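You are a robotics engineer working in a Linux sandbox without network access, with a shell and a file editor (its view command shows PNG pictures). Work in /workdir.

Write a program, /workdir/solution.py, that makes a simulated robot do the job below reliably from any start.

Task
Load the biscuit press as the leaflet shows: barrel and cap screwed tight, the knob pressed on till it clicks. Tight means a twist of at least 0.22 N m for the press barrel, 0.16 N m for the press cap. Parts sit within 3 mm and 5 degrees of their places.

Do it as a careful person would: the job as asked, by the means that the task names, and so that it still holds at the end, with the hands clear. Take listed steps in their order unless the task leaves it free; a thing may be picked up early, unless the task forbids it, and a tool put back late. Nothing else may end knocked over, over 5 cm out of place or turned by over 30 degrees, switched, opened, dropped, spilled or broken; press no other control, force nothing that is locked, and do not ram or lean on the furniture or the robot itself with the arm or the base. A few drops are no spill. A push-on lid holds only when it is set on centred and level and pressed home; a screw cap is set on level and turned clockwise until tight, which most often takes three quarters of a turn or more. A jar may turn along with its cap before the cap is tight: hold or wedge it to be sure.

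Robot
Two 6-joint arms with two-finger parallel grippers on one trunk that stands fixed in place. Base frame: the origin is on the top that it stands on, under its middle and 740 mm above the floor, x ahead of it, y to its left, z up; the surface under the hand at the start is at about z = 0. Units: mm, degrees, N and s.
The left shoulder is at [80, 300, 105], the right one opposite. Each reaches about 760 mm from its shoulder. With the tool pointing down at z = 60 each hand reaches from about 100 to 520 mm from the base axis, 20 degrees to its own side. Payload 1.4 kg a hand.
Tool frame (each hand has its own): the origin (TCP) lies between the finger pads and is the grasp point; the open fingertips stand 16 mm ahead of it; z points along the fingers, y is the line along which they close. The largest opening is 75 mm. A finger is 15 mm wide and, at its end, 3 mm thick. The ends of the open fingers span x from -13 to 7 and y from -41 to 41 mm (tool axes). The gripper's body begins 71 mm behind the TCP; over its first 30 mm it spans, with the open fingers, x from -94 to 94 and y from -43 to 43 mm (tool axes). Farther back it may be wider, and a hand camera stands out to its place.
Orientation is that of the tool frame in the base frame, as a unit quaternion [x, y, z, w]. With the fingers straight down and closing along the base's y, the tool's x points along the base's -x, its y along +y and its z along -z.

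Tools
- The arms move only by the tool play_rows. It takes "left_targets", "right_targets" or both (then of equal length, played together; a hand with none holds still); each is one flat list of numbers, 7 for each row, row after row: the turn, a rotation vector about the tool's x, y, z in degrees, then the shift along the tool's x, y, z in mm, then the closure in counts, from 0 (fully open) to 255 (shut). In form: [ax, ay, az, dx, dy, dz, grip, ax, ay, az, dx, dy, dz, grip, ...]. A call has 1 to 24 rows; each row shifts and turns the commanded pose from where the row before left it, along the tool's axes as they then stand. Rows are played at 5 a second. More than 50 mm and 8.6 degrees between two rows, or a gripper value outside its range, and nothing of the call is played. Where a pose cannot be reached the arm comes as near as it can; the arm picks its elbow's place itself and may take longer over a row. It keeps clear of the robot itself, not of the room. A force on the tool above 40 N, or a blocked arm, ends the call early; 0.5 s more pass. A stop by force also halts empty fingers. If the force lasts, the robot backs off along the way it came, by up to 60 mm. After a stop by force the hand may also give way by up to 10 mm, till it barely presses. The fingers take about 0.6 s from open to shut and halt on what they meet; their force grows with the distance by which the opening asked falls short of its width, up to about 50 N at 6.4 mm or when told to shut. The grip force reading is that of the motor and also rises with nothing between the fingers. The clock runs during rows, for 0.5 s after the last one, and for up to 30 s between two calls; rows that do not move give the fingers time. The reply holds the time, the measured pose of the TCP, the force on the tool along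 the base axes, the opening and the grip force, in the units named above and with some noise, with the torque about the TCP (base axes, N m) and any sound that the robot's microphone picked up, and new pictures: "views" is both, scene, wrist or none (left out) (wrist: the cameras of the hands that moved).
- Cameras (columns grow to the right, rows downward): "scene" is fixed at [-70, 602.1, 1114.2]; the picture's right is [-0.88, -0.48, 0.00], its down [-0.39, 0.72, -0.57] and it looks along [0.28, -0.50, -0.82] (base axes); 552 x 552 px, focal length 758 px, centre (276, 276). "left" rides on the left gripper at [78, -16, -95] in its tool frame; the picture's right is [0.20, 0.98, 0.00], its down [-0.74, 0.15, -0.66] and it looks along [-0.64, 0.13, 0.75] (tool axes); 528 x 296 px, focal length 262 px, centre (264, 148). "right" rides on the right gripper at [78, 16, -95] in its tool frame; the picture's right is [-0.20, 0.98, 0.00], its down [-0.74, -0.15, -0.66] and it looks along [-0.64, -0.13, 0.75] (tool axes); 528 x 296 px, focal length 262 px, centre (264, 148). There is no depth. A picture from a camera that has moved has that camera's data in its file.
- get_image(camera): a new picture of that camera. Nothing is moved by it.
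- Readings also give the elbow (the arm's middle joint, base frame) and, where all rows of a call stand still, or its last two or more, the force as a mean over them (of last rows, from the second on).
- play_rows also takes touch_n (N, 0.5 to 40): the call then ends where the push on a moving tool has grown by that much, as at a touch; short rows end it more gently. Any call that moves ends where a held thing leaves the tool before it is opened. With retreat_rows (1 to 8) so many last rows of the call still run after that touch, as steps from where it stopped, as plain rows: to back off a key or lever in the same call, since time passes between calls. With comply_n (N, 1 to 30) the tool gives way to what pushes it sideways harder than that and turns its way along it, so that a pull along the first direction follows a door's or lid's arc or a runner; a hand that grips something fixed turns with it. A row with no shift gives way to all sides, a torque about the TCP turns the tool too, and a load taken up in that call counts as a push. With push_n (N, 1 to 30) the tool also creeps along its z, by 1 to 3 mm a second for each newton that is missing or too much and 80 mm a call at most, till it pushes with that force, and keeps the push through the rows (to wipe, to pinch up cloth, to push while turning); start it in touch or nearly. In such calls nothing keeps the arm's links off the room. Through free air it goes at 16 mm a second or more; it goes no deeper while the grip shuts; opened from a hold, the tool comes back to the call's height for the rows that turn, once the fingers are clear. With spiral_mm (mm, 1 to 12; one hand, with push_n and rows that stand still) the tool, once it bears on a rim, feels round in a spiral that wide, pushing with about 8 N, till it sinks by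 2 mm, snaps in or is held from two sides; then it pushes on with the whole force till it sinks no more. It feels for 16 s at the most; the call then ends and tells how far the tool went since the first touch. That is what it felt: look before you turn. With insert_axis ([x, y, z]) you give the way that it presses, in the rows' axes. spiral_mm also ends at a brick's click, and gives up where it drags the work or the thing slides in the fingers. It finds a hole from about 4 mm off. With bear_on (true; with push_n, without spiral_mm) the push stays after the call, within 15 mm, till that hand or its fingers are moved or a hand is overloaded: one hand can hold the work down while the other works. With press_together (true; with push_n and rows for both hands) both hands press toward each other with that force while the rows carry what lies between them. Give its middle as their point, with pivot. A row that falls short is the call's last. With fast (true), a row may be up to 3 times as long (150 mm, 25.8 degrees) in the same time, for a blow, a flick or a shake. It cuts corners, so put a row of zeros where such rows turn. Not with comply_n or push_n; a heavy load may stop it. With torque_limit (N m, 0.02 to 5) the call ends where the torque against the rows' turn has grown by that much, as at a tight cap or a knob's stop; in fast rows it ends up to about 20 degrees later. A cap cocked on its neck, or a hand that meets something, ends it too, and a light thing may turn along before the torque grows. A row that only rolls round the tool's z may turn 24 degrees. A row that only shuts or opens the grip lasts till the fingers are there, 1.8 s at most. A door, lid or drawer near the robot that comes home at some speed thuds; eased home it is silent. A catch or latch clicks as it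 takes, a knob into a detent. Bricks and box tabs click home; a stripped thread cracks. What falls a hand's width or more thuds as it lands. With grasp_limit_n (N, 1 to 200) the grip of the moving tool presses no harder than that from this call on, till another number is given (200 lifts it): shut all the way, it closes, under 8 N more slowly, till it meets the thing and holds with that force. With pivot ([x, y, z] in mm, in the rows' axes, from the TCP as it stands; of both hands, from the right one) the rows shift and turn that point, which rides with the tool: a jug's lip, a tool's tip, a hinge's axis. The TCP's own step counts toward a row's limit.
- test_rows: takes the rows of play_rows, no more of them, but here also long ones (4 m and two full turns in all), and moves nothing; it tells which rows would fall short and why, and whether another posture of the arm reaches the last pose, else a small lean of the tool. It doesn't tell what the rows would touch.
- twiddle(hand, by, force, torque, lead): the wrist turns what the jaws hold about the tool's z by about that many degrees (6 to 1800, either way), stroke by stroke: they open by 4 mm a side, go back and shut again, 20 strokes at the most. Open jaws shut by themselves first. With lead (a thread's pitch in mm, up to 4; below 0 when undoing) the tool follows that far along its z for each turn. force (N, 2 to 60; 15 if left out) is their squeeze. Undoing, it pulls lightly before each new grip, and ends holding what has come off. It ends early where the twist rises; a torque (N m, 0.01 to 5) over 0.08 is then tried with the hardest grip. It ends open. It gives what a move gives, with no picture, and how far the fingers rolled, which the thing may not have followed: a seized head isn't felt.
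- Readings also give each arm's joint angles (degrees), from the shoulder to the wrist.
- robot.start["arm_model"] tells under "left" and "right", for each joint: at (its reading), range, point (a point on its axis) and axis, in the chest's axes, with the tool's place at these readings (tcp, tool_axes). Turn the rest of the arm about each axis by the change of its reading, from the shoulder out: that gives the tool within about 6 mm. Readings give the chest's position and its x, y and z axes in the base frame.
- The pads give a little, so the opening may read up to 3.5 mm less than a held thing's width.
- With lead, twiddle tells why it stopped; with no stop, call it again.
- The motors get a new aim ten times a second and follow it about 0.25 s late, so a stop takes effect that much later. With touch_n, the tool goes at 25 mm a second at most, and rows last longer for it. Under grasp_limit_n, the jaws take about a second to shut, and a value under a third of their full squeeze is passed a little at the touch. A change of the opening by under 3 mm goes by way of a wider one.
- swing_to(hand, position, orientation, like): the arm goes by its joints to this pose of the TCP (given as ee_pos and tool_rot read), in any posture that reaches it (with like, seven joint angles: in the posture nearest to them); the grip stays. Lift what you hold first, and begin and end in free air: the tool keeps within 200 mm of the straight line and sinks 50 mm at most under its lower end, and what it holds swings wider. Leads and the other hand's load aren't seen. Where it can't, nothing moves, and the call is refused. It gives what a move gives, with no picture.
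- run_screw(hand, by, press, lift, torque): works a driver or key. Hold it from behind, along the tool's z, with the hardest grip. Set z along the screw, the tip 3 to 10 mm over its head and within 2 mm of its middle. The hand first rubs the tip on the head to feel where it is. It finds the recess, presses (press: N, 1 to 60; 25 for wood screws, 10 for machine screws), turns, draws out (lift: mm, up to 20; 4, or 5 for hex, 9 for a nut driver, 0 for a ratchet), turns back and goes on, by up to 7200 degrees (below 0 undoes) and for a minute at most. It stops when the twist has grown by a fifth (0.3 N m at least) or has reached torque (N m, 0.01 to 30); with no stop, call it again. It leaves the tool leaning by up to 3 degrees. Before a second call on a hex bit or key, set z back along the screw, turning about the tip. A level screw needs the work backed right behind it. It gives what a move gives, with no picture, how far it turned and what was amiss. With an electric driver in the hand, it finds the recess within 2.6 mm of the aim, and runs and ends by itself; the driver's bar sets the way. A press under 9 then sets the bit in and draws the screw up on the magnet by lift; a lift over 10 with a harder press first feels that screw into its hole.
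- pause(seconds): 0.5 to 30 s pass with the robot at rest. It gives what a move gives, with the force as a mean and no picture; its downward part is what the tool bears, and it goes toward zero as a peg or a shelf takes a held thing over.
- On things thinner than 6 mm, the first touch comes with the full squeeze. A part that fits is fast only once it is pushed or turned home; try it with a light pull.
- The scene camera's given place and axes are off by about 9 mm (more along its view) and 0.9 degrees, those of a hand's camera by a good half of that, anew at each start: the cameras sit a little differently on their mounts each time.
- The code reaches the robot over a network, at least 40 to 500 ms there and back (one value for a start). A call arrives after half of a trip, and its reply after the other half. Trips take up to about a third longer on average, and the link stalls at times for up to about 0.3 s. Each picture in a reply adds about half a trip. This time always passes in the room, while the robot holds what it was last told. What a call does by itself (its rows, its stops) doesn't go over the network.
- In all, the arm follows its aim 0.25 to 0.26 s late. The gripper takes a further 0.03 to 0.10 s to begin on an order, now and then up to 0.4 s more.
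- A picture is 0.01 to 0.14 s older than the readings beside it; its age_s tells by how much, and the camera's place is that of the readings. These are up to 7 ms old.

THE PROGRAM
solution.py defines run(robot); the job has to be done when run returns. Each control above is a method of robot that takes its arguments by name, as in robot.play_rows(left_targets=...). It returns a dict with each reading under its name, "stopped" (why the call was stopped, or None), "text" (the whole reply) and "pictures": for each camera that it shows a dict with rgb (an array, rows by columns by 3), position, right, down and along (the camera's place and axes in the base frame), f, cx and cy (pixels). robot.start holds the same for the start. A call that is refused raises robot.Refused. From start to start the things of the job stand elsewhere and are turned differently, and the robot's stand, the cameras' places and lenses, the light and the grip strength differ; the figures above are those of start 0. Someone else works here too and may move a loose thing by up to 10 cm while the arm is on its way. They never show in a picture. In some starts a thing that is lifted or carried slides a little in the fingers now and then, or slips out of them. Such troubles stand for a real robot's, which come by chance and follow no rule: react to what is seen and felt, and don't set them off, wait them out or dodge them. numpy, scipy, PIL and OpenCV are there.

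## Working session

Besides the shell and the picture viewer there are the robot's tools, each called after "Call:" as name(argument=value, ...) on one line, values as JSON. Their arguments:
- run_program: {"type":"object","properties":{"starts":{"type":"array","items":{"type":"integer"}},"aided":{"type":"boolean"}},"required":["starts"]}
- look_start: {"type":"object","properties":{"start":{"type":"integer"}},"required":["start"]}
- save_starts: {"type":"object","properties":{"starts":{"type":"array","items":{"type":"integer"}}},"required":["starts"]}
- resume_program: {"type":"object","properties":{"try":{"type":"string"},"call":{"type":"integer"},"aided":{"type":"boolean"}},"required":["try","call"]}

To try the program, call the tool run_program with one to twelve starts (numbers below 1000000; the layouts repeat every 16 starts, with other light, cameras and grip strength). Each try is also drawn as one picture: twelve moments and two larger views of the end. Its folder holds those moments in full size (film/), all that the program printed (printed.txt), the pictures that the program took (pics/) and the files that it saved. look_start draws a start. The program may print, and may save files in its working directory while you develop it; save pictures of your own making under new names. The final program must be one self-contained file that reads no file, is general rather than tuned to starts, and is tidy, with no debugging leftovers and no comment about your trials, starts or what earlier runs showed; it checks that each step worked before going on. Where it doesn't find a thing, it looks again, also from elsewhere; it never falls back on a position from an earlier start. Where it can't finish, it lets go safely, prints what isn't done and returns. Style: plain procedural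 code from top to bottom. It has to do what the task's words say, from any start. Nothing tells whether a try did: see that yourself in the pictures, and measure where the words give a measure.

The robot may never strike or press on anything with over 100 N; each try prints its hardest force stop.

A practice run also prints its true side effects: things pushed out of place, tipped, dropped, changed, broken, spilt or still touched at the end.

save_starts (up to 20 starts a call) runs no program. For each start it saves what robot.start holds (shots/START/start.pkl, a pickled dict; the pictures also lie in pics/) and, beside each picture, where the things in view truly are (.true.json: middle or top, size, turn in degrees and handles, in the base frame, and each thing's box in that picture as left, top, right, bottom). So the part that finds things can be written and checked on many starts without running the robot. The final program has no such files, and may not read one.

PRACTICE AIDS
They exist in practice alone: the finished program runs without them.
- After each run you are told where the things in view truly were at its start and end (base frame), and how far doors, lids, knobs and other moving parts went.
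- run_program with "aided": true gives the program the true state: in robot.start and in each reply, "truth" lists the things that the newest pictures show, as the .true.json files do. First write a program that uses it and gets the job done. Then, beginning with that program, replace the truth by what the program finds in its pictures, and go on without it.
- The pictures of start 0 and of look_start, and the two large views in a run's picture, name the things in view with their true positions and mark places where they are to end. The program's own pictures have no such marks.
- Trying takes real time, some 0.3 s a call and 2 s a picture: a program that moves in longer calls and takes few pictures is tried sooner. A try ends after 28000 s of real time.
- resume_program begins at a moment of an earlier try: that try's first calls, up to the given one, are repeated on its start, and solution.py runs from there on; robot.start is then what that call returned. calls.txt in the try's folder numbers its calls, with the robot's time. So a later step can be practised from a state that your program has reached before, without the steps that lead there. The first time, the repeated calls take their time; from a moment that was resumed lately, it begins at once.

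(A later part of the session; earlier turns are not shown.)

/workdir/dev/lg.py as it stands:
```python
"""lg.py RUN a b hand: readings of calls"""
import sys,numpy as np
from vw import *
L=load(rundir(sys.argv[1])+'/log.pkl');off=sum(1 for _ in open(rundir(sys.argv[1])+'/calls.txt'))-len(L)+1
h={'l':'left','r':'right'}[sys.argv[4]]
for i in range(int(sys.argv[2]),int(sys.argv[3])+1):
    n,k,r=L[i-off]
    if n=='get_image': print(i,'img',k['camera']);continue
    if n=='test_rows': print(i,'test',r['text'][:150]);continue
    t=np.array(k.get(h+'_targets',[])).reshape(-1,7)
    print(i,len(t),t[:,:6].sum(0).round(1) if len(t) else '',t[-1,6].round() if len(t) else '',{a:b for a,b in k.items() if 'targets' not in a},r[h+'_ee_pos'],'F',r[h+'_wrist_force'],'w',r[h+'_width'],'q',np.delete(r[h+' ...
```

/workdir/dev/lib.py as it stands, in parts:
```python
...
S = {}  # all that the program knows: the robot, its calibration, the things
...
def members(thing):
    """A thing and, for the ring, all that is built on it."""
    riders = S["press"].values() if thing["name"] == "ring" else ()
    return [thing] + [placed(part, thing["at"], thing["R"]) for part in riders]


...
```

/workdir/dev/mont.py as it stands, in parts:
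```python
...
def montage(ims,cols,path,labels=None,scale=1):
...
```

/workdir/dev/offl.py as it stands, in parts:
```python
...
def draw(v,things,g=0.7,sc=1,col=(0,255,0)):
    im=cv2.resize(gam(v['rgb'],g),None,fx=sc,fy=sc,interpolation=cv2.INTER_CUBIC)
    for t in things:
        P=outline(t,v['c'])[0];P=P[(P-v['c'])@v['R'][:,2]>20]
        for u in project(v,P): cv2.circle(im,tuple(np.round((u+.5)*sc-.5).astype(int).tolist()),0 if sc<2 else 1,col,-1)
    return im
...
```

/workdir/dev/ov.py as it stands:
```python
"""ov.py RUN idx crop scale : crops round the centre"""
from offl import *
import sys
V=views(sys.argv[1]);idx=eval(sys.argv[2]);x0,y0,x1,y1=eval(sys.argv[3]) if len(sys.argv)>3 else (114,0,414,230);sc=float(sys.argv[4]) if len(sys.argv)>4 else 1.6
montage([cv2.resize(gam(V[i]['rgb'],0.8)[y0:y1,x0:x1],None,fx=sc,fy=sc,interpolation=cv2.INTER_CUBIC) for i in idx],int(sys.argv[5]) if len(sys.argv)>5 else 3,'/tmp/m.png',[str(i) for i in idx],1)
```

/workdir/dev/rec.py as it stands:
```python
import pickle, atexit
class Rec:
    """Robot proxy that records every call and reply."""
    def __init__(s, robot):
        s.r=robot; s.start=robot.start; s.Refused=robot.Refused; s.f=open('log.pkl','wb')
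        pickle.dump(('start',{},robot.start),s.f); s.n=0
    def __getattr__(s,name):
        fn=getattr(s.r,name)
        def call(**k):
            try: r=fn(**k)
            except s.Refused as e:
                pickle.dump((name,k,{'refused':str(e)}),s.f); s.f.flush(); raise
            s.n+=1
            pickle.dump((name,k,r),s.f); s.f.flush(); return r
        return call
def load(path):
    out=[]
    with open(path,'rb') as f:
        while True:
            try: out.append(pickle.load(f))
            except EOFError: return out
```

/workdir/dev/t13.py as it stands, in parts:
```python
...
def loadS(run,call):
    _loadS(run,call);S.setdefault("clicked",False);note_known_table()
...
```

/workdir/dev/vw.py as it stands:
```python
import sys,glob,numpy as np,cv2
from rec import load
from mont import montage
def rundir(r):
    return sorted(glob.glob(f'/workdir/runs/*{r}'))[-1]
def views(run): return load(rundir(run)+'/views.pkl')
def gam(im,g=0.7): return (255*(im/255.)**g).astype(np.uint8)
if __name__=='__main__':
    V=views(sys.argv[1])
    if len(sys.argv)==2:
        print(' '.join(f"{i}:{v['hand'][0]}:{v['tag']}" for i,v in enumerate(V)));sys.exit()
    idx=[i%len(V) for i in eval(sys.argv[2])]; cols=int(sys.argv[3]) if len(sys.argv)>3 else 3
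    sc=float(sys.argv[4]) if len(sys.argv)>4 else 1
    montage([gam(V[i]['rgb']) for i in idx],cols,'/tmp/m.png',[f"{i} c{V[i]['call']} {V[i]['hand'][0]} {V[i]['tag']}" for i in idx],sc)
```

Call:
run_program(starts=[71,72,74,77,82,81,83,85,86,87,88,89], aided=true)

```text
start 71: the program ran to its end; ended at 994 s after 513 calls; force stops 0; side effects: none; picture: runs/043_start71/film.png
truly, at the start (base frame, mm): press foot ring middle [280.0, 19.0, 15.0], turned 151.0 degrees; star disc middle [281.0, 180.0, 31.0], turned -80.0 degrees; plain dough roll middle [491.0, 162.0, 21.0], turned 88.0 degrees; cocoa dough roll middle [382.0, 39.0, 15.0], turned 168.0 degrees; press plunger middle [306.0, -191.0, 71.0], turned -42.0 degrees; press barrel middle [442.0, 10.0, 26.0], turned -21.0 degrees; press cap middle [215.0, -187.0, 12.0], turned -31.0 degrees; plunger knob middle [357.0, -86.0, 31.0], turned -180.0 degrees; dough board middle [348.0, 192.0, 15.0], turned -80.0 degrees; press parts board middle [355.0, -147.0, 9.0], turned -89.0 degrees; apple juice pipette middle [380.0, 530.0, 37.0], turned -90.0 degrees; grape juice pipette middle [336.0, 529.0, 37.0], turned -90.0 degrees; pipette rack middle [315.0, 530.0, 15.0], turned -90.0 degrees; biscuit press leaflet middle [610.0, 30.0, 133.0], turned -90.0 degrees; four cup tin middle [315.0, 675.0, 14.0], turned -90.0 degrees
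truly, at the end (base frame, mm): press foot ring middle [224.0, 61.0, 15.0], turned 53.0 degrees; star disc middle [224.0, 60.0, 17.0], turned -180.0 degrees; plain dough roll middle [224.0, 59.0, 33.0], turned 180.0 degrees; cocoa dough roll middle [226.0, 61.0, 63.0], turned 107.0 degrees; press plunger middle [224.0, 60.0, 130.0], turned -49.0 degrees; press barrel middle [224.0, 61.0, 73.0], turned -29.0 degrees; press cap middle [224.0, 61.0, 128.0], turned -108.0 degrees; plunger knob middle [224.0, 60.0, 182.0], turned -165.0 degrees; apple juice pipette middle [248.0, 529.0, 37.0], turned -90.0 degrees; grape juice pipette middle [292.0, 531.0, 37.0], turned -90.0 degrees; grape juice pipette middle [336.0, 529.0, 37.0], turned -90.0 degrees; apple juice pipette middle [380.0, 530.0, 37.0], turned -90.0 degrees; pipette rack middle [315.0, 530.0, 15.0], turned -90.0 degrees; dough board middle [348.0, 192.0, 15.0], turned -80.0 degrees; press parts board middle [355.0, -147.0, 9.0], turned -89.0 degrees; four cup tin middle [315.0, 675.0, 14.0], turned -90.0 degrees
Trying again, for the ring is not where it was
The press is loaded.

start 72: the program ran to its end; ended at 759 s after 421 calls; force stops 0; side effects: press cap is still touched; picture: runs/043_start72/film.png
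truly, at the start (base frame, mm): press foot ring middle [315.0, -121.0, 15.0], turned 92.0 degrees; star disc middle [295.0, 88.0, 31.0], turned -100.0 degrees; plain dough roll middle [360.0, 76.0, 33.0], turned -83.0 degrees; cocoa dough roll middle [462.0, -145.0, 15.0], turned -15.0 degrees; press plunger middle [442.0, -391.0, 53.0], turned -8.0 degrees; press barrel middle [305.0, -430.0, 26.0], turned 170.0 degrees; press cap middle [259.0, -222.0, 25.0], turned -104.0 degrees; plunger knob middle [371.0, -11.0, 16.0], turned 39.0 degrees; press parts board middle [360.0, -287.0, 9.0], turned -100.0 degrees; apple juice pipette middle [380.0, 430.0, 37.0], turned -90.0 degrees; grape juice pipette middle [336.0, 429.0, 37.0], turned -90.0 degrees; pipette rack middle [315.0, 430.0, 15.0], turned -90.0 degrees; dough board middle [362.0, 75.0, 15.0], turned -100.0 degrees; four cup tin middle [315.0, 575.0, 14.0], turned -90.0 degrees; biscuit press leaflet middle [612.0, -22.0, 133.0], turned -90.0 degrees; cake feeding leaflet middle [564.0, 625.0, 133.0], turned -90.0 degrees
truly, at the end (base frame, mm): press foot ring middle [198.0, -54.0, 15.0], turned 118.0 degrees; plain dough roll middle [197.0, -53.0, 33.0], turned -75.0 degrees; cocoa dough roll middle [199.0, -56.0, 63.0], turned 15.0 degrees; press plunger middle [198.0, -54.0, 130.0], turned 71.0 degrees; press barrel middle [198.0, -54.0, 73.0], turned 128.0 degrees; press cap middle [246.0, 353.0, 273.0], turned -53.0 degrees; plunger knob middle [371.0, -11.0, 16.0], turned 39.0 degrees; press parts board middle [361.0, -287.0, 9.0], turned -100.0 degrees; dough board middle [362.0, 75.0, 15.0], turned -100.0 degrees
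Trying again, for the cap cannot be put down as it is held
Trying again, for the cap cannot be put down as it is held
Trying again, for the cap cannot be put down as it is held
Trying again, for the cap cannot be put down as it is held
Given up, for the cap could not be fitted. Not done: cap, knob.
The left hand is not clear yet, for the cap cannot be put down as it is held
The left hand is not clear yet, for the cap cannot be put down as it is held
The left hand is not clear yet, for the cap cannot be put down as it is held

start 74: the program ran to its end; ended at 971 s after 551 calls; force stops 0; side effects: none; picture: runs/043_start74/film.png
truly, at the start (base frame, mm): press foot ring middle [329.0, 139.0, 15.0], turned -25.0 degrees; star disc middle [300.0, 332.0, 31.0], turned -84.0 degrees; plain dough roll middle [462.0, 205.0, 15.0], turned 92.0 degrees; cocoa dough roll middle [208.0, 65.0, 15.0], turned -138.0 degrees; press plunger middle [266.0, -112.0, 71.0], turned 177.0 degrees; press barrel middle [447.0, -218.0, 26.0], turned 176.0 degrees; press cap middle [331.0, -33.0, 30.0], turned 38.0 degrees; plunger knob middle [460.0, 344.0, 31.0], turned -145.0 degrees; dough board middle [368.0, 339.0, 15.0], turned -84.0 degrees; press parts board middle [371.0, -62.0, 9.0], turned -98.0 degrees; biscuit press leaflet middle [621.0, 122.0, 133.0], turned -89.0 degrees; apple juice pipette middle [380.0, 630.0, 37.0], turned -90.0 degrees; pipette rack middle [315.0, 630.0, 15.0], turned -90.0 degrees; apple juice pipette middle [248.0, 629.0, 37.0], turned -90.0 degrees
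truly, at the end (base frame, mm): press foot ring middle [163.0, -49.0, 15.0], turned -94.0 degrees; plain dough roll middle [165.0, -50.0, 33.0], turned 19.0 degrees; press plunger middle [163.0, -49.0, 130.0], turned -163.0 degrees; press barrel middle [163.0, -49.0, 73.0], turned -45.0 degrees; press cap middle [163.0, -49.0, 128.0], turned 42.0 degrees; plunger knob middle [163.0, -49.0, 182.0], turned 130.0 degrees; dough board middle [368.0, 339.0, 15.0], turned -84.0 degrees; apple juice pipette middle [248.0, 629.0, 37.0], turned -90.0 degrees; grape juice pipette middle [292.0, 631.0, 37.0], turned -90.0 degrees; grape juice pipette middle [336.0, 629.0, 37.0], turned -90.0 degrees; apple juice pipette middle [380.0, 630.0, 37.0], turned -90.0 degrees; pipette rack middle [315.0, 630.0, 15.0], turned -90.0 degrees; press parts board middle [371.0, -62.0, 9.0], turned -98.0 degrees
Trying again, for the cocoa roll slipped out of the fingers
The press is loaded.

start 77: the program ran to its end; ended at 941 s after 530 calls; force stops 0; side effects: none; picture: runs/043_start77/film.png
truly, at the start (base frame, mm): press foot ring middle [414.0, 84.0, 15.0], turned 92.0 degrees; star disc middle [285.0, 275.0, 31.0], turned -87.0 degrees; plain dough roll middle [218.0, 127.0, 15.0], turned 69.0 degrees; cocoa dough roll middle [481.0, 3.0, 15.0], turned -133.0 degrees; press plunger middle [191.0, 4.0, 53.0], turned 54.0 degrees; press barrel middle [194.0, -71.0, 55.0], turned 170.0 degrees; press cap middle [381.0, -197.0, 12.0], turned -62.0 degrees; plunger knob middle [378.0, 318.0, 31.0], turned 145.0 degrees; dough board middle [353.0, 278.0, 15.0], turned -87.0 degrees; press parts board middle [355.0, -90.0, 9.0], turned -90.0 degrees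; apple juice pipette middle [380.0, 580.0, 37.0], turned -90.0 degrees; biscuit press leaflet middle [610.0, 80.0, 133.0], turned -90.0 degrees; pipette rack middle [315.0, 580.0, 15.0], turned -90.0 degrees; four cup tin middle [315.0, 725.0, 14.0], turned -90.0 degrees
truly, at the end (base frame, mm): press foot ring middle [140.0, 87.0, 15.0], turned -5.0 degrees; plain dough roll middle [139.0, 86.0, 33.0], turned 22.0 degrees; cocoa dough roll middle [140.0, 85.0, 63.0], turned -100.0 degrees; press plunger middle [140.0, 87.0, 130.0], turned 49.0 degrees; press barrel middle [140.0, 87.0, 73.0], turned 122.0 degrees; press cap middle [140.0, 87.0, 128.0], turned -13.0 degrees; plunger knob middle [140.0, 87.0, 182.0], turned 86.0 degrees; dough board middle [353.0, 278.0, 15.0], turned -87.0 degrees; apple juice pipette middle [248.0, 579.0, 37.0], turned -90.0 degrees; grape juice pipette middle [292.0, 581.0, 37.0], turned -90.0 degrees; grape juice pipette middle [336.0, 579.0, 37.0], turned -90.0 degrees; apple juice pipette middle [380.0, 580.0, 37.0], turned -90.0 degrees; pipette rack middle [315.0, 580.0, 15.0], turned -90.0 degrees; press parts board middle [355.0, -89.0, 9.0], turned -90.0 degrees
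The press is loaded.

start 82: the program ran to its end; ended at 855 s after 522 calls; force stops 0; side effects: none; picture: runs/043_start82/film.png
truly, at the start (base frame, mm): press foot ring middle [136.0, 69.0, 15.0], turned 2.0 degrees; star disc middle [182.0, 219.0, 31.0], turned -96.0 degrees; plain dough roll middle [245.0, 320.0, 21.0], turned 174.0 degrees; cocoa dough roll middle [114.0, 192.0, 15.0], turned 104.0 degrees; press plunger middle [374.0, 62.0, 53.0], turned -176.0 degrees; press barrel middle [196.0, -146.0, 73.0], turned -161.0 degrees; press cap middle [90.0, -103.0, 12.0], turned 160.0 degrees; plunger knob middle [350.0, -84.0, 13.0], turned -47.0 degrees; press parts board middle [265.0, -176.0, 9.0], turned -87.0 degrees; dough board middle [250.0, 212.0, 15.0], turned -96.0 degrees; biscuit press leaflet middle [519.0, 30.0, 133.0], turned -92.0 degrees; grape juice pipette middle [236.0, 529.0, 37.0], turned -90.0 degrees; pipette rack middle [215.0, 530.0, 15.0], turned -90.0 degrees; grape juice pipette middle [192.0, 531.0, 37.0], turned -90.0 degrees; four cup tin middle [215.0, 675.0, 14.0], turned -90.0 degrees; cake feeding leaflet middle [464.0, 725.0, 133.0], turned -90.0 degrees
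truly, at the end (base frame, mm): press foot ring middle [218.0, 79.0, 15.0], turned -61.0 degrees; plain dough roll middle [219.0, 79.0, 33.0], turned -150.0 degrees; cocoa dough roll middle [217.0, 81.0, 63.0], turned -101.0 degrees; press plunger middle [217.0, 79.0, 130.0], turned 108.0 degrees; press barrel middle [218.0, 79.0, 73.0], turned 124.0 degrees; press cap middle [218.0, 79.0, 128.0], turned -179.0 degrees; plunger knob middle [217.0, 79.0, 182.0], turned -25.0 degrees; grape juice pipette middle [236.0, 529.0, 37.0], turned -90.0 degrees; apple juice pipette middle [280.0, 530.0, 37.0], turned -90.0 degrees; dough board middle [250.0, 212.0, 15.0], turned -96.0 degrees; grape juice pipette middle [192.0, 531.0, 37.0], turned -90.0 degrees; pipette rack middle [215.0, 530.0, 15.0], turned -90.0 degrees; press parts board middle [265.0, -176.0, 9.0], turned -87.0 degrees; four cup tin middle [215.0, 675.0, 14.0], turned -90.0 degrees; biscuit press leaflet middle [519.0, 30.0, 133.0], turned -92.0 degrees
The press is loaded.

start 81: the program ran to its end; ended at 1434 s after 772 calls; force stops 0; side effects: none; picture: runs/043_start81/film.png
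truly, at the start (base frame, mm): press foot ring middle [221.0, -108.0, 15.0], turned 98.0 degrees; star disc middle [231.0, 102.0, 31.0], turned -91.0 degrees; plain dough roll middle [224.0, 4.0, 15.0], turned -71.0 degrees; cocoa dough roll middle [288.0, 207.0, 15.0], turned -81.0 degrees; press plunger middle [366.0, -337.0, 53.0], turned -108.0 degrees; press barrel middle [316.0, -129.0, 55.0], turned -5.0 degrees; press cap middle [373.0, -27.0, 12.0], turned 8.0 degrees; plunger knob middle [396.0, -130.0, 13.0], turned 65.0 degrees; press parts board middle [305.0, -240.0, 9.0], turned -90.0 degrees; apple juice pipette middle [330.0, 430.0, 37.0], turned -90.0 degrees; pipette rack middle [265.0, 430.0, 15.0], turned -90.0 degrees; dough board middle [299.0, 101.0, 15.0], turned -91.0 degrees; biscuit press leaflet middle [563.0, -44.0, 133.0], turned -90.0 degrees; cake feeding leaflet middle [514.0, 625.0, 133.0], turned -90.0 degrees
truly, at the end (base frame, mm): press foot ring middle [127.0, -101.0, 15.0], turned 71.0 degrees; plain dough roll middle [127.0, -99.0, 33.0], turned -81.0 degrees; cocoa dough roll middle [127.0, -99.0, 63.0], turned 147.0 degrees; press plunger middle [126.0, -100.0, 130.0], turned -36.0 degrees; press barrel middle [127.0, -101.0, 73.0], turned -99.0 degrees; press cap middle [127.0, -101.0, 128.0], turned -42.0 degrees; plunger knob middle [126.0, -100.0, 182.0], turned 29.0 degrees; press parts board middle [305.0, -240.0, 9.0], turned -90.0 degrees; dough board middle [299.0, 101.0, 15.0], turned -91.0 degrees
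Trying again, for the disc slipped out of the fingers
Trying again, for the barrel does not go in
Trying again, for the ring is not where it was
Trying again, for the barrel does not go in
Trying again, for the cap does not go in
Trying again, for the cap does not go in
The press is loaded.

start 83: the program ran to its end; ended at 763 s after 424 calls; force stops 0; side effects: none; picture: runs/043_start83/film.png
truly, at the start (base frame, mm): press foot ring middle [243.0, 10.0, 15.0], turned 44.0 degrees; star disc middle [201.0, 213.0, 31.0], turned -98.0 degrees; plain dough roll middle [140.0, 60.0, 15.0], turned -176.0 degrees; cocoa dough roll middle [100.0, 178.0, 15.0], turned -32.0 degrees; press plunger middle [233.0, -136.0, 71.0], turned 47.0 degrees; press barrel middle [354.0, -27.0, 55.0], turned -19.0 degrees; press cap middle [246.0, -251.0, 12.0], turned -43.0 degrees; plunger knob middle [220.0, 303.0, 13.0], turned 15.0 degrees; dough board middle [269.0, 203.0, 15.0], turned -98.0 degrees; press parts board middle [255.0, -140.0, 9.0], turned -90.0 degrees; biscuit press leaflet middle [519.0, -7.0, 133.0], turned -92.0 degrees; cake feeding leaflet middle [464.0, 725.0, 133.0], turned -90.0 degrees
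truly, at the end (base frame, mm): press foot ring middle [253.0, 86.0, 15.0], turned 51.0 degrees; plain dough roll middle [253.0, 86.0, 33.0], turned -89.0 degrees; cocoa dough roll middle [57.0, 43.0, 15.0], turned -37.0 degrees; press plunger middle [233.0, -136.0, 71.0], turned 47.0 degrees; press barrel middle [253.0, 86.0, 73.0], turned -37.0 degrees; press cap middle [246.0, -251.0, 12.0], turned -43.0 degrees; plunger knob middle [220.0, 303.0, 13.0], turned 15.0 degrees; dough board middle [269.0, 203.0, 15.0], turned -98.0 degrees; pipette rack middle [215.0, 530.0, 15.0], turned -90.0 degrees; press parts board middle [255.0, -140.0, 9.0], turned -90.0 degrees
Trying again, for the cocoa roll slipped out of the fingers
Trying again, for there is no way to grasp the cocoa roll
Trying again, for there is no way to grasp the cocoa roll
Trying again, for there is no way to grasp the cocoa roll
Given up, for the cocoa roll could not be fitted. Not done: cocoa roll, plunger, cap, knob.

start 85: the program ran to its end; ended at 1061 s after 653 calls; force stops 0; side effects: none; picture: runs/043_start85/film.png
truly, at the start (base frame, mm): press foot ring middle [261.0, 52.0, 15.0], turned 179.0 degrees; star disc middle [234.0, 237.0, 31.0], turned -80.0 degrees; plain dough roll middle [336.0, 293.0, 33.0], turned 112.0 degrees; cocoa dough roll middle [265.0, 132.0, 21.0], turned -173.0 degrees; press plunger middle [414.0, -20.0, 53.0], turned -45.0 degrees; press barrel middle [147.0, -84.0, 55.0], turned 99.0 degrees; press cap middle [245.0, -269.0, 25.0], turned -116.0 degrees; plunger knob middle [246.0, -155.0, 31.0], turned 162.0 degrees; dough board middle [301.0, 248.0, 15.0], turned -80.0 degrees; press parts board middle [310.0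, -189.0, 9.0], turned -89.0 degrees; pipette rack middle [265.0, 530.0, 15.0], turned -90.0 degrees; biscuit press leaflet middle [583.0, 36.0, 133.0], turned -90.0 degrees; four cup tin middle [265.0, 675.0, 14.0], turned -90.0 degrees; cake feeding leaflet middle [514.0, 725.0, 133.0], turned -90.0 degrees
truly, at the end (base frame, mm): press foot ring middle [182.0, 60.0, 15.0], turned 159.0 degrees; press plunger middle [182.0, 60.0, 130.0], turned -22.0 degrees; press barrel middle [182.0, 60.0, 73.0], turned 29.0 degrees; press cap middle [182.0, 60.0, 128.0], turned 13.0 degrees; plunger knob middle [182.0, 60.0, 182.0], turned 179.0 degrees; dough board middle [301.0, 248.0, 15.0], turned -80.0 degrees; pipette rack middle [265.0, 530.0, 15.0], turned -90.0 degrees; press parts board middle [310.0, -189.0, 9.0], turned -89.0 degrees
Trying again, for the right arm was held up on its way
The press is loaded.

start 86: the program ran to its end; ended at 947 s after 529 calls; force stops 0; side effects: press barrel is still touched; picture: runs/043_start86/film.png
truly, at the start (base frame, mm): press foot ring middle [228.0, 14.0, 15.0], turned -39.0 degrees; star disc middle [233.0, 206.0, 31.0], turned -91.0 degrees; plain dough roll middle [142.0, 215.0, 15.0], turned 155.0 degrees; cocoa dough roll middle [261.0, 118.0, 15.0], turned -139.0 degrees; press plunger middle [158.0, -137.0, 53.0], turned 52.0 degrees; press barrel middle [293.0, -247.0, 55.0], turned 165.0 degrees; press cap middle [372.0, 26.0, 12.0], turned 31.0 degrees; plunger knob middle [324.0, -8.0, 13.0], turned -122.0 degrees; dough board middle [301.0, 205.0, 15.0], turned -91.0 degrees; biscuit press leaflet middle [554.0, 146.0, 133.0], turned -90.0 degrees; press parts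 board middle [305.0, -140.0, 9.0], turned -90.0 degrees; grape juice pipette middle [286.0, 529.0, 37.0], turned -90.0 degrees; pipette rack middle [265.0, 530.0, 15.0], turned -90.0 degrees; grape juice pipette middle [242.0, 531.0, 37.0], turned -90.0 degrees; four cup tin middle [265.0, 675.0, 14.0], turned -90.0 degrees; cake feeding leaflet middle [514.0, 725.0, 133.0], turned -90.0 degrees
truly, at the end (base frame, mm): press foot ring middle [318.0, -302.0, 15.0], turned -101.0 degrees; star disc middle [316.0, -301.0, 17.0], turned -142.0 degrees; plain dough roll middle [142.0, 215.0, 15.0], turned 155.0 degrees; cocoa dough roll middle [261.0, 118.0, 15.0], turned -139.0 degrees; press plunger middle [158.0, -137.0, 53.0], turned 52.0 degrees; press barrel middle [318.0, -302.0, 79.0], turned 166.0 degrees; press cap middle [372.0, 26.0, 12.0], turned 31.0 degrees; plunger knob middle [324.0, -8.0, 13.0], turned -122.0 degrees; press parts board middle [305.0, -140.0, 9.0], turned -90.0 degrees; grape juice pipette middle [242.0, 531.0, 37.0], turned -90.0 degrees; grape juice pipette middle [286.0, 529.0, 37.0], turned -90.0 degrees; apple juice pipette middle [330.0, 530.0, 37.0], turned -90.0 degrees; dough board middle [301.0, 205.0, 15.0], turned -91.0 degrees; pipette rack middle [265.0, 530.0, 15.0], turned -90.0 degrees; biscuit press leaflet middle [554.0, 146.0, 133.0], turned -90.0 degrees; four cup tin middle [265.0, 675.0, 14.0], turned -90.0 degrees
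Trying again, for the barrel does not go in
Trying again, for the ring is nowhere to be seen
Trying again, for the ring is nowhere to be seen
Trying again, for the ring is nowhere to be seen
Given up, for the barrel could not be fitted. Not done: barrel, plain roll, cocoa roll, plunger, cap, knob.
The right hand is not clear yet, for something is in the way of the barrel
The right hand is not clear yet, for something is in the way of the barrel
The right hand is not clear yet, for something is in the way of the barrel

start 87: the program ran to its end; ended at 1018 s after 487 calls; force stops 0; side effects: none; picture: runs/043_start87/film.png
truly, at the start (base frame, mm): press foot ring middle [280.0, 19.0, 15.0], turned 151.0 degrees; star disc middle [281.0, 180.0, 31.0], turned -80.0 degrees; plain dough roll middle [491.0, 162.0, 21.0], turned 88.0 degrees; cocoa dough roll middle [382.0, 39.0, 15.0], turned 168.0 degrees; press plunger middle [306.0, -191.0, 71.0], turned -42.0 degrees; press barrel middle [442.0, 10.0, 26.0], turned -21.0 degrees; press cap middle [215.0, -187.0, 12.0], turned -31.0 degrees; plunger knob middle [357.0, -86.0, 31.0], turned -180.0 degrees; dough board middle [348.0, 192.0, 15.0], turned -80.0 degrees; press parts board middle [355.0, -147.0, 9.0], turned -89.0 degrees; apple juice pipette middle [380.0, 530.0, 37.0], turned -90.0 degrees; grape juice pipette middle [336.0, 529.0, 37.0], turned -90.0 degrees; pipette rack middle [315.0, 530.0, 15.0], turned -90.0 degrees; biscuit press leaflet middle [610.0, 30.0, 133.0], turned -90.0 degrees; four cup tin middle [315.0, 675.0, 14.0], turned -90.0 degrees
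truly, at the end (base frame, mm): press foot ring middle [209.0, 56.0, 15.0], turned 54.0 degrees; star disc middle [209.0, 56.0, 17.0], turned -112.0 degrees; plain dough roll middle [211.0, 55.0, 33.0], turned -133.0 degrees; cocoa dough roll middle [208.0, 55.0, 63.0], turned 137.0 degrees; press plunger middle [209.0, 56.0, 130.0], turned 4.0 degrees; press barrel middle [209.0, 56.0, 73.0], turned 39.0 degrees; press cap middle [209.0, 56.0, 128.0], turned -78.0 degrees; plunger knob middle [209.0, 56.0, 182.0], turned -147.0 degrees; apple juice pipette middle [248.0, 529.0, 37.0], turned -90.0 degrees; grape juice pipette middle [292.0, 531.0, 37.0], turned -90.0 degrees; grape juice pipette middle [336.0, 529.0, 37.0], turned -90.0 degrees; apple juice pipette middle [380.0, 530.0, 37.0], turned -90.0 degrees; pipette rack middle [315.0, 530.0, 15.0], turned -90.0 degrees; dough board middle [348.0, 192.0, 15.0], turned -80.0 degrees; press parts board middle [355.0, -147.0, 9.0], turned -89.0 degrees; four cup tin middle [315.0, 675.0, 14.0], turned -90.0 degrees
The press is loaded.

start 88: the program ran to its end; ended at 942 s after 590 calls; force stops 0; side effects: none; picture: runs/043_start88/film.png
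truly, at the start (base frame, mm): press foot ring middle [315.0, -121.0, 15.0], turned 92.0 degrees; star disc middle [295.0, 88.0, 31.0], turned -100.0 degrees; plain dough roll middle [360.0, 76.0, 33.0], turned -83.0 degrees; cocoa dough roll middle [462.0, -145.0, 15.0], turned -15.0 degrees; press plunger middle [442.0, -391.0, 53.0], turned -8.0 degrees; press barrel middle [305.0, -430.0, 26.0], turned 170.0 degrees; press cap middle [259.0, -222.0, 25.0], turned -104.0 degrees; plunger knob middle [371.0, -11.0, 16.0], turned 39.0 degrees; press parts board middle [360.0, -287.0, 9.0], turned -100.0 degrees; apple juice pipette middle [380.0, 430.0, 37.0], turned -90.0 degrees; grape juice pipette middle [336.0, 429.0, 37.0], turned -90.0 degrees; pipette rack middle [315.0, 430.0, 15.0], turned -90.0 degrees; dough board middle [362.0, 75.0, 15.0], turned -100.0 degrees; four cup tin middle [315.0, 575.0, 14.0], turned -90.0 degrees; biscuit press leaflet middle [612.0, -22.0, 133.0], turned -90.0 degrees; cake feeding leaflet middle [564.0, 625.0, 133.0], turned -90.0 degrees
truly, at the end (base frame, mm): press foot ring middle [193.0, -50.0, 15.0], turned 123.0 degrees; press plunger middle [193.0, -50.0, 130.0], turned 71.0 degrees; press barrel middle [193.0, -50.0, 73.0], turned 139.0 degrees; press cap middle [193.0, -50.0, 128.0], turned -172.0 degrees; plunger knob middle [193.0, -50.0, 182.0], turned 135.0 degrees; pipette rack middle [315.0, 430.0, 15.0], turned -90.0 degrees; press parts board middle [360.0, -287.0, 9.0], turned -100.0 degrees; dough board middle [362.0, 75.0, 15.0], turned -100.0 degrees
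Trying again, for the cap cannot be put down as it is held
The press is loaded.

start 89: the program ran to its end; ended at 993 s after 573 calls; force stops 0; side effects: none; picture: runs/043_start89/film.png
truly, at the start (base frame, mm): press foot ring middle [334.0, 67.0, 15.0], turned -80.0 degrees; star disc middle [286.0, 238.0, 31.0], turned -94.0 degrees; plain dough roll middle [389.0, -78.0, 15.0], turned -153.0 degrees; cocoa dough roll middle [429.0, -146.0, 33.0], turned 146.0 degrees; press plunger middle [228.0, 74.0, 53.0], turned -62.0 degrees; press barrel middle [255.0, -36.0, 55.0], turned -76.0 degrees; press cap middle [454.0, -242.0, 22.0], turned -153.0 degrees; plunger knob middle [473.0, 141.0, 16.0], turned 80.0 degrees; dough board middle [354.0, 234.0, 15.0], turned -94.0 degrees; press parts board middle [362.0, -177.0, 9.0], turned -75.0 degrees; apple juice pipette middle [380.0, 530.0, 37.0], turned -90.0 degrees; grape juice pipette middle [336.0, 529.0, 37.0], turned -90.0 degrees; grape juice pipette middle [292.0, 531.0, 37.0], turned -90.0 degrees; pipette rack middle [315.0, 530.0, 15.0], turned -90.0 degrees; apple juice pipette middle [248.0, 529.0, 37.0], turned -90.0 degrees; biscuit press leaflet middle [619.0, 24.0, 133.0], turned -87.0 degrees
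truly, at the end (base frame, mm): press foot ring middle [154.0, -63.0, 15.0], turned -131.0 degrees; plain dough roll middle [153.0, -62.0, 33.0], turned -163.0 degrees; cocoa dough roll middle [153.0, -64.0, 63.0], turned -171.0 degrees; press plunger middle [153.0, -63.0, 130.0], turned -71.0 degrees; press barrel middle [154.0, -63.0, 73.0], turned -82.0 degrees; press cap middle [154.0, -63.0, 128.0], turned -26.0 degrees; plunger knob middle [153.0, -63.0, 182.0], turned 50.0 degrees; apple juice pipette middle [248.0, 529.0, 37.0], turned -90.0 degrees; grape juice pipette middle [292.0, 531.0, 37.0], turned -90.0 degrees; grape juice pipette middle [336.0, 529.0, 37.0], turned -90.0 degrees; dough board middle [354.0, 234.0, 15.0], turned -94.0 degrees; apple juice pipette middle [380.0, 530.0, 37.0], turned -90.0 degrees; pipette rack middle [315.0, 530.0, 15.0], turned -90.0 degrees; press parts board middle [362.0, -177.0, 9.0], turned -75.0 degrees; four cup tin middle [315.0, 675.0, 14.0], turned -90.0 degrees
Trying again, for the cap does not go in
The press is loaded.
```

```bash
cd /workdir; d(){ grep -v "every row" runs/$1/dev.txt | cut -c1-175 | awk "/$2/{f=1} f" | head -$3; echo; }; d 043_start72 "put cap" 28; d 043_start88 "put cap" 32; d 043_start86 "put barrel" 26
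```

```text
[367] ===== put cap t=646 real=911
[376]   best_fits ['92r', '93r'] cap [ 264.9 -225.2   12.4] tilt 26.1@145 fit 0.65 | next [(0, np.float64(0.27)), (25, np.float64(0.21))]
[376]   move left cost 4.2 lean 20 world 46 to press
[382]    again ['94l'] cap fit 0.61 d [ 3.3 -1.9 -0.7]
[384]    again ['95l'] cap fit 0.57 d [0.1 0.1 0.4]
[390]    again ['96l'] cap fit 0.49 d [-0.5  0.4  0.4]
[393]    in hand ['97l'] held [ 2.2  0.5 16.4] lean 19.1 y0.5 fit 0.39
[393] TROUBLE the cap cannot be put down as it is held < bring insert put_in_place keep_trying run fit 0.42
[403]   best_fits ['98r', '99r'] ring [200.3 -52.7  -0. ] tilt 0.1@-49 fit 0.50 | next [(180, 0.04)]
[403] ===== put cap t=714 real=973
[403] TROUBLE the cap cannot be put down as it is held < bring set_down put_in_place keep_trying run fit 0.04
[411]   best_fits ['100r', '101r'] ring [200.3 -52.8   0. ] tilt 0.0@-88 fit 0.53 | next [(180, 0.07)]
[411] ===== put cap t=732 real=993
[411] TROUBLE the cap cannot be put down as it is held < bring set_down put_in_place keep_trying run fit 0.07
[419]   best_fits ['102r', '103r'] ring [200.3 -52.8  -0. ] tilt 0.0@80 fit 0.52 | next [(180, 0.06)]
[419] ===== put cap t=752 real=1012
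[419] TROUBLE the cap cannot be put down as it is held < bring set_down put_in_place keep_trying run fit 0.06
[419] TROUBLE the cap could not be fitted < keep_trying run fit 0.06
[419] TROUBLE the cap cannot be put down as it is held < bring set_down clear_hand run fit 0.06
[419] TROUBLE the cap cannot be put down as it is held < bring set_down clear_hand run fit 0.06
[419] TROUBLE the cap cannot be put down as it is held < bring set_down clear_hand run fit 0.06
[421] END t=759 real=1018

[384] ===== put cap t=604 real=863
[393]   best_fits ['96r', '97r'] cap [ 264.1 -225.    12.8] tilt 27.1@143 fit 0.73 | next [(0, np.float64(0.3)), (90, np.float64(0.3))]
[393]   move left cost 4.2 lean 20 world 47 to press
[399]    again ['98l'] cap fit 0.60 d [ 4.2 -2.6 -1.1]
[401]    again ['99l'] cap fit 0.56 d [-0.5  0.4  0.6]
[404]    again ['100l'] cap fit 0.50 d [-0.6  0.5  0.3]
[407]    in hand ['101l'] held [ 3.8  0.3 19.3] lean 19.3 y-0.1 fit 0.43
[407] TROUBLE the cap cannot be put down as it is held < bring insert put_in_place keep_trying run fit 0.44
[417]   best_fits ['102r', '103r'] ring [201.5 -51.1  -0.1] tilt 0.1@-40 fit 0.50 | next [(180, 0.06)]
[417] ===== put cap t=666 real=923
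[422]    in hand ['104l'] held [ 6.6  0.6 17. ] lean 19.8 y-0.2 fit 0.42
[436]   best_fits ['105l', '106l'] cap [324.4 241.5  -0.2] tilt 0.0@94 fit 0.73 | next [(180, np.float64(0.43)), (24, np.float64(0.28))]
[436]   move left cost 4.5 lean 30 world 30 to press
[439]    again ['107l'] cap fit 0.49 d [-0.1  0.5 -0.2]
[441]    again ['108l'] cap fit 0.45 d [ 0.2  0.1 -0.3]
[444]    again ['109l'] cap fit 0.43 d [ 0.3  0.7 -0.3]
[447]    in hand ['110l'] held [ 5.5  0.3 18.1] lean 30.3 y0.1 fit 0.37
[454]    in hand ['112l', '113r'] held [ 5.2  0.3 17.4] lean 29.9 y0.1 fit 0.43
[454]    again ['112l', '113r'] ring fit 0.50 d [ 0.1  0.  -0.1]
[459]    lined up F [ 0.4  0.3 -0.9] Tz 0.02 w 58.7 foot [  0.2  -1.3 187.8] goal [  0.   -0.8 183.4]
[460]    lowered 160 F [-0.1 -1.5  0.1] Tz 0.04 w 58.7 foot [  0.6  -1.4 161.3]
[461]    lowered 138 F [ 0.3 -0.3  0.8] Tz -0.01 w 58.7 foot [  0.7  -1.1 139. ]
[463]    in hand ['114l', '115r'] held [ 5.6  0.5 17.1] lean 29.8 y0.2 fit 0.33
[463]    again ['114l', '115r'] ring fit 0.50 d [ 0.2 -0.   0. ]
[466]    lined up F [ 2.2 -1.2  0.6] Tz 0.02 w 58.7 foot [  0.5  -0.2 133.7] goal [  0.    0.  121.6]
[467]    lowered 121.5 F [-0.2 -1.3 -0.6] Tz -0.01 w 58.7 foot [  0.6  -0.1 122.1]
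[473]    again ['116l', '117r'] ring fit 0.53 d [ 0.2  0.4 -0. ]
[473]    seated ['116l', '117r'] cap 0.24 cap [201.8 -51.1 120.9] tilt 1.0@-6 fit 0.46 ring [202.  -50.7  -0.1]
[473] ===== tighten cap t=736 real=996
[478]    again ['118r'] ring fit 0.50 d [-0.1  0.1 -0.1]
[488]    swing right lean 10 push 9.0 turned 164 of 164 stop False z 139.4 F [1.  0.  8.6] Tz 0.09 w 58.4
[497]    swing right lean 10 push 9.0 turned 163 of 164 stop False z 138.1 F [ 1.  -1.3  8. ] Tz 0.07 w 58.4

[101] ===== put barrel t=173 real=464
[110]   best_fits ['36r', '37r'] barrel [ 298.8 -237.4   -0.1] tilt 0.2@-13 fit 0.46 | next [(180, 0.23), (90, 0.09)]
[110]   move right cost 0.7 lean 20 world 20 to press
[114]    again ['38r'] barrel fit 0.47 d [-0.3 -0.1  0.2]
[116]    again ['39r'] barrel fit 0.45 d [-0.1  0.   0.1]
[121]    again ['40r'] barrel fit 0.43 d [0.1 0.2 0.1]
[124]    in hand ['41r'] held [31.5  0.7 91.6] lean 20.0 y-0.2 fit 0.40
[131]    in hand ['43l', '44r'] held [30.9  0.1 92.1] lean 19.7 y-0.4 fit 0.37
[131]    again ['43l', '44r'] ring fit 0.47 d [ 0.6  0.5 -0.1]
[138]    in hand ['45l', '46r'] held [30.9 -0.1 92.2] lean 19.5 y-0.5 fit 0.39
[138]    again ['45l', '46r'] ring fit 0.45 d [ 0.1  0.2 -0. ]
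[139]    lined up F [ 0.1 -3.1 -2.4] Tz 0.05 w 51.2 foot [-0.  -0.4 34.6] goal [ 0.   0.  23.1]
[151] TROUBLE the barrel does not go in < lower go_in insert put_in_place keep_trying run fit 0.45
[164]   best_fits ['47l', '48l'] ring [167.9  28.8  30. ] tilt 179.9@-94 fit 0.03 | next [(0, 0.03)]
[164]   best_fits ['47l', '48l'] ring [284.5 285.9  30. ] tilt 180.0@-74 fit 0.30 | next [(0, 0.15), (0, 0.15)]
[171]   best_fits ['49l', '50l'] ring [296.9 279.8  48.1] tilt 180.0@86 fit 0.06 | next [(0, 0.03)]
[171]    anyhow ring [298.1 277.4  57.5] tilt 165.1@-70 fit 0.14
[171]    anyhow ring [273.9 262.6  34.4] tilt 26.7@102 fit 0.08
[177]   best_fits ['51l', '52l'] ring [354.4  50.1   0.2] tilt 0.0@95 fit 0.19 | next [(180, 0.13)]
[177]    anyhow ring [361.8  37.2   0.4] tilt 14.9@111 fit 0.20
[177]    anyhow ring [362.1  50.   29.8] tilt 166.3@113 fit 0.20
[205]   best_fits ['47l', '48l', '49l', '50l'] ring [375.5  36.    0.1] tilt 0.1@-45 fit 0.23 | next [(0, 0.2), (0, 0.19)]
[212]   best_fits ['61l', '62l'] ring [369.3  48.2  -0.1] tilt 0.1@-50 fit 0.23 | next [(180, 0.19)]
[212]    anyhow ring [359.5  46.5   1.7] tilt 26.7@13 fit 0.23
[212]    anyhow ring [361.4  43.2  28. ] tilt 151.8@165 fit 0.29
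[220]   best_fits ['63l', '64l'] ring [138.1 219.5  -0.1] tilt 0.0@-25 fit 0.15 | next [(180, 0.02)]
```

```bash
cd /workdir/dev; python3 lg.py 043_start86 138 153 r | cut -c1-175; d(){ grep -v "every row" ../runs/$1/dev.txt | cut -c1-175 | awk "/$2/{f=1} f" | head -$3; echo; }; d 043_start81 "put barrel" 44 | grep -v "again.*barrel"; python3 ov.py 043_start86 "[45,46]" "(64,0,464,296)" 1.5 2
```

```text
138 img right
139 1 [ 0.1  0.2  0.  -0.5 -0.  -0. ] 255.0 {} [192.0, 21.4, 132.0] F [0.1, -3.1, -2.4] w 51.2 q [68 10 92 61 93  7] 
140 3 [ 0.  -0.  -0.   2.9  0.3  9.6] 255.0 {} [191.5, 22.7, 125.2] F [1.7, 1.2, 3.3] w 50.8 q [68 10 93 59 93  7] 
141 2 [ 0.1  1.  -0.   3.4 -0.2  2.9] 255.0 {} [191.2, 21.7, 124.9] F [-0.2, 1.4, 3.9] w 50.8 q [68 10 94 59 93  7] 
142 1 [ 0.   0.3 -0.   1.  -0.1  0.9] 255.0 {} [191.0, 21.7, 124.8] F [-0.4, -1.3, 1.9] w 50.8 q [68 10 94 59 93  7] 
143 2 [-0.1 -1.2  0.1 -4.4  0.3 -3.8] 255.0 {} [191.6, 21.8, 125.0] F [-0.3, -0.5, 1.4] w 50.8 q [68 10 94 59 93  7] 
144 2 [ 0.1  0.9 -0.   3.3 -0.2  2.8] 255.0 {} [191.9, 21.9, 124.9] F [-0.2, 0.0, 3.4] w 50.8 q [68 10 94 59 93  7] 
145 1 [ 0.   0.3 -0.   1.2 -0.1  1. ] 255.0 {} [191.8, 22.2, 124.8] F [0.5, -0.6, 2.0] w 50.8 q [68 10 93 59 93  7] 
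146 10 [ 0.1  0.9 -0.1  3.   1.4 -0.9] 255.0 {} [191.3, 22.0, 124.6] F [1.4, 0.7, 4.4] w 50.8 q [68 10 93 59 93  7] 
147 10 [-0.   0.   0.  -1.6 -3.4  0.8] 255.0 {} [192.9, 21.5, 124.6] F [0.5, -1.1, 2.0] w 50.8 q [68 10 94 59 92  7] 
148 10 [ 0.1 -0.  -0.   2.3  4.7 -0.9] 255.0 {} [191.4, 22.2, 124.9] F [0.9, 0.9, 4.0] w 50.8 q [68 10 93 59 93  7] 
149 10 [-0.1  0.   0.  -3.  -5.9  0.9] 255.0 {} [193.4, 21.8, 124.6] F [-1.1, -1.3, 1.0] w 50.8 q [68 10 93 59 92  7] 
150 10 [ 0.1 -0.  -0.   3.7  7.2 -1.1] 255.0 {} [190.2, 22.5, 125.0] F [2.5, 1.4, 3.3] w 50.8 q [68 10 93 59 93  7] 
151 10 [-0.1  0.   0.  -4.3 -8.5  1.2] 255.0 {} [194.1, 21.6, 124.6] F [-0.1, -1.8, 1.7] w 50.8 q [68 10 93 60 92  7] 
152 4 [ -0.6  -1.6   0.4 -11.3   2.6 -24.8] 255.0 {} [194.3, 20.1, 140.2] F [-0.2, -0.2, -2.2] w 50.8 q [68 11 88 64 92  7] 
153 5 [  0.2   0.9  -0.1 -10.3  -1.7 -40.5] 255.0 {} [193.8, 18.8, 182.8] F [1.3, 0.3, -1.5] w 50.8 q [68 13 76 76 92  6] 
[117] ===== put barrel t=233 real=526
[123]   best_fits ['38r', '39r'] barrel [ 315.4 -125.8   -0.2] tilt 0.1@-50 fit 0.38 | next [(180, 0.19), (90, 0.09)]
[123]    anyhow barrel [ 315.3 -125.7   -0.2] tilt 0.2@-56 fit 0.39
[123]    anyhow barrel [ 315.6 -126.   109.6] tilt 179.8@113 fit 0.32
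[123]    anyhow barrel [ 385.8 -129.1   18.6] tilt 71.7@161 fit 0.15
[123]   move right cost 0.7 lean 20 world 20 to press
[135]    in hand ['43r'] held [26.5 -0.1 76.8] lean 20.1 y0.2 fit 0.36
[142]    in hand ['45l', '46r'] held [25.4 -0.8 77. ] lean 18.6 y0.4 fit 0.12
[142]    again ['45l', '46r'] ring fit 0.50 d [-0.2 -0.  -0.1]
[153]    in hand ['47l', '48r'] held [35.7 -1.1 82.2] lean 26.3 y0.6 fit 0.19
[153]    again ['47l', '48r'] ring fit 0.50 d [-0.   0.4 -0.1]
[162]    lined up F [ 1.3 -5.4 26.9] Tz -0.08 w 51.0 foot [17.4  8.3 44.3] goal [ 0.   0.  24.1]
[170] TROUBLE the barrel does not go in < lower go_in insert put_in_place keep_trying run fit 0.50
[183]   best_fits ['49l', '50l'] ring [154.5 -74.4   0.2] tilt 0.1@21 fit 0.69 | next [(180, 0.28)]
[183] ===== put barrel t=339 real=646
[192]    in hand ['52l', '53r'] held [37.2 -0.7 81.9] lean 26.5 y0.5 fit 0.18
[192]    again ['52l', '53r'] ring fit 0.49 d [ 0.1  0.4 -0.1]
[203]    in hand ['54l', '55r'] held [67.  -0.8 72.9] lean 42.9 y0.6 fit 0.33
[203] TROUBLE the ring is not where it was < see_again see_press line_up go_in insert put_in_place keep_trying run fit 0.14
[217]   best_fits ['56l', '57l'] ring [141.9 -87.    0.1] tilt 0.0@140 fit 0.15 | next [(180, 0.15)]
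[217]    anyhow ring [136.5 -93.1   8.3] tilt 13.6@-109 fit 0.32
[217]    anyhow ring [130.1 -87.   34.4] tilt 164.8@-22 fit 0.19
[217]   best_fits ['56l', '57l'] ring [ 128.8 -104.6    0.3] tilt 0.1@5 fit 0.65 | next [(180, 0.25), (0, 0.22)]
[224]   best_fits ['58l', '59l'] ring [ 128.8 -104.6    0.3] tilt 0.0@-44 fit 0.65 | next [(180, 0.3)]
[224] ===== put barrel t=419 real=740
[233]    in hand ['61l', '62r'] held [69.9 -1.2 71.9] lean 45.0 y0.8 fit 0.31
[233]    again ['61l', '62r'] ring fit 0.52 d [-0.2 -0.4  0.1]
[238]    lined up F [-0.5 -0.2 -0.7] Tz 0.01 w 50.8 foot [ 0.4  0.6 34.6] goal [ 0.   0.  23.7]
[250] TROUBLE the barrel does not go in < lower go_in insert put_in_place keep_trying run fit 0.52
[263]   best_fits ['63l', '64l'] ring [ 127.8 -104.8    0. ] tilt 0.1@-11 fit 0.70 | next [(180, 0.28)]
[263] ===== put barrel t=495 real=822
[269]    in hand ['65r!'] held [71.9 -1.8 70. ] lean 46.6 y0.9 fit 0.25
[283]   best_fits ['66r', '67r'] barrel [ 268.9 -108.2   -0.2] tilt 0.1@-13 fit 0.35 | next [(180, 0.17), (90, 0.07)]
[283]    anyhow barrel [ 268.9 -108.2   -0.3] tilt 0.1@-38 fit 0.35
[283]    anyhow barrel [ 269.1 -108.3  109.6] tilt 179.9@84 fit 0.28
[283]    anyhow barrel [335.9 -68.3  15.4] tilt 76.8@-156 fit 0.11
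[283]   move left cost 0.7 lean 20 world 20 to press
[299]    in hand ['71l'] held [32.4  0.4 90.8] lean 20.3 y-0.1 fit 0.40
```

View /tmp/m.png

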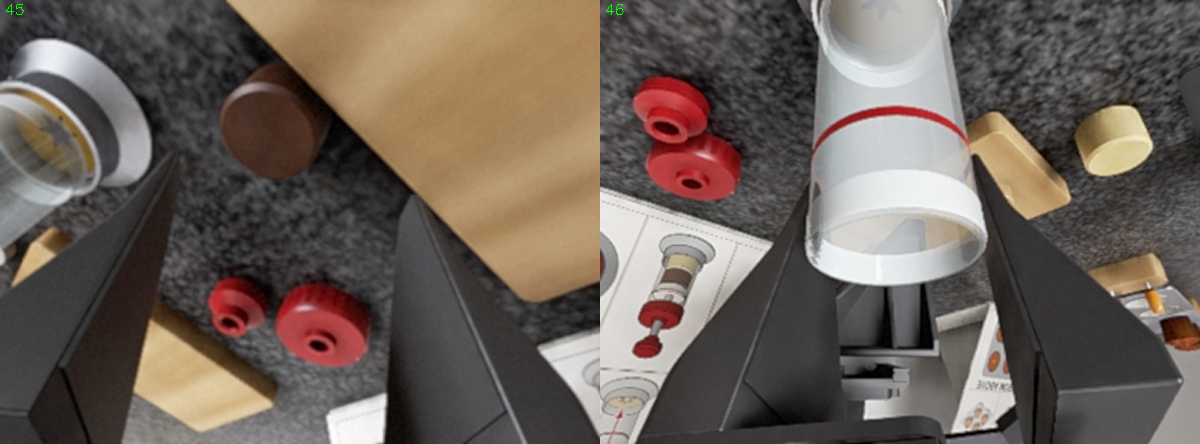

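```bash
cd /workdir/dev; cat > t36.py <<'E'
"""t36.py RUN SCALL [idx]: views with held outline"""
from t13 import *
from vw import views
from offl import draw,montage
run=sys.argv[1];loadS(run,int(sys.argv[2]));V=views(run);ims=[]
for i in eval(sys.argv[3]):
    v=V[i];ims.append(draw(v,v['held']+members(S['things']['ring']),0.8,1))
montage(ims,int(sys.argv[4]) if len(sys.argv)>4 else 2,'/tmp/m.png',[str(i) for i in eval(sys.argv[3])],1.15)
E
python3 t36.py 043_start81 117 "[43,44,45,46,47,48]"; python3 lg.py 043_start81 132 162 r | cut -c1-170 | grep -v "^1[45][0-9] 1 "
```

```text
132 img right
133 1 [0. 0. 0. 0. 0. 0.] 255.0 {'grasp_limit_n': 35} [314.8, -131.4, 79.2] F [-0.1, -0.2, 0.8] w 51.0 q [ 33   1 114  47  91   7] 
134 3 [  0.1   0.    0.2 -11.3  -0.7 -32.9] 255.0 {} [314.4, -133.7, 108.6] F [-0.5, 0.2, -0.1] w 51.0 q [ 33   0 108  54  91   6] 
135 img right
136 test every row is in reach
137 12 [-14.3   1.7 -31.7  90.6 137.4 -45.3] 255.0 {} [169.1, -76.3, 136.3] F [1.4, -0.9, 3.7] w 51.0 q [ 64 -16 116  58  90   4] 
138 img right
139 test every row is in reach
140 0   {} [168.9, -76.1, 136.3] F [1.0, -0.7, 4.6] w 51.0 q [ 64 -16 116  58  90   4] 
141 img left
142 img right
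143 3 [-1.1  2.9 -0.4  8.5  4.7 14.9] 255.0 {} [167.9, -75.4, 135.5] F [-0.3, -2.4, 15.4] w 51.0 q [ 64 -16 116  58  90   3] 
152 img left
153 img right
154 2 [-0.1 -6.3 -0.9  6.1  1.1 -3.3] 255.0 {} [166.8, -76.9, 127.6] F [1.7, -8.2, 28.1] w 51.0 q [ 65 -21 122  52  92   4] 
160 1 [ 0.  -0.   0.1 -0.1 -0.6 -0. ] 255.0 {} [166.2, -78.5, 127.2] F [1.8, -5.3, 26.1] w 51.0 q [ 66 -21 123  52  93   4] 
161 1 [ 0.  -0.   0.1 -0.1 -0.5 -0. ] 255.0 {} [166.1, -78.5, 127.1] F [3.2, -7.7, 26.7] w 51.0 q [ 66 -21 123  52  93   4] 
162 1 [ 0.  -0.  -0.  -0.1 -0.7 -0. ] 255.0 {} [166.3, -78.6, 127.1] F [1.3, -5.4, 26.9] w 51.0 q [ 65 -21 123  52  93   4] 
```

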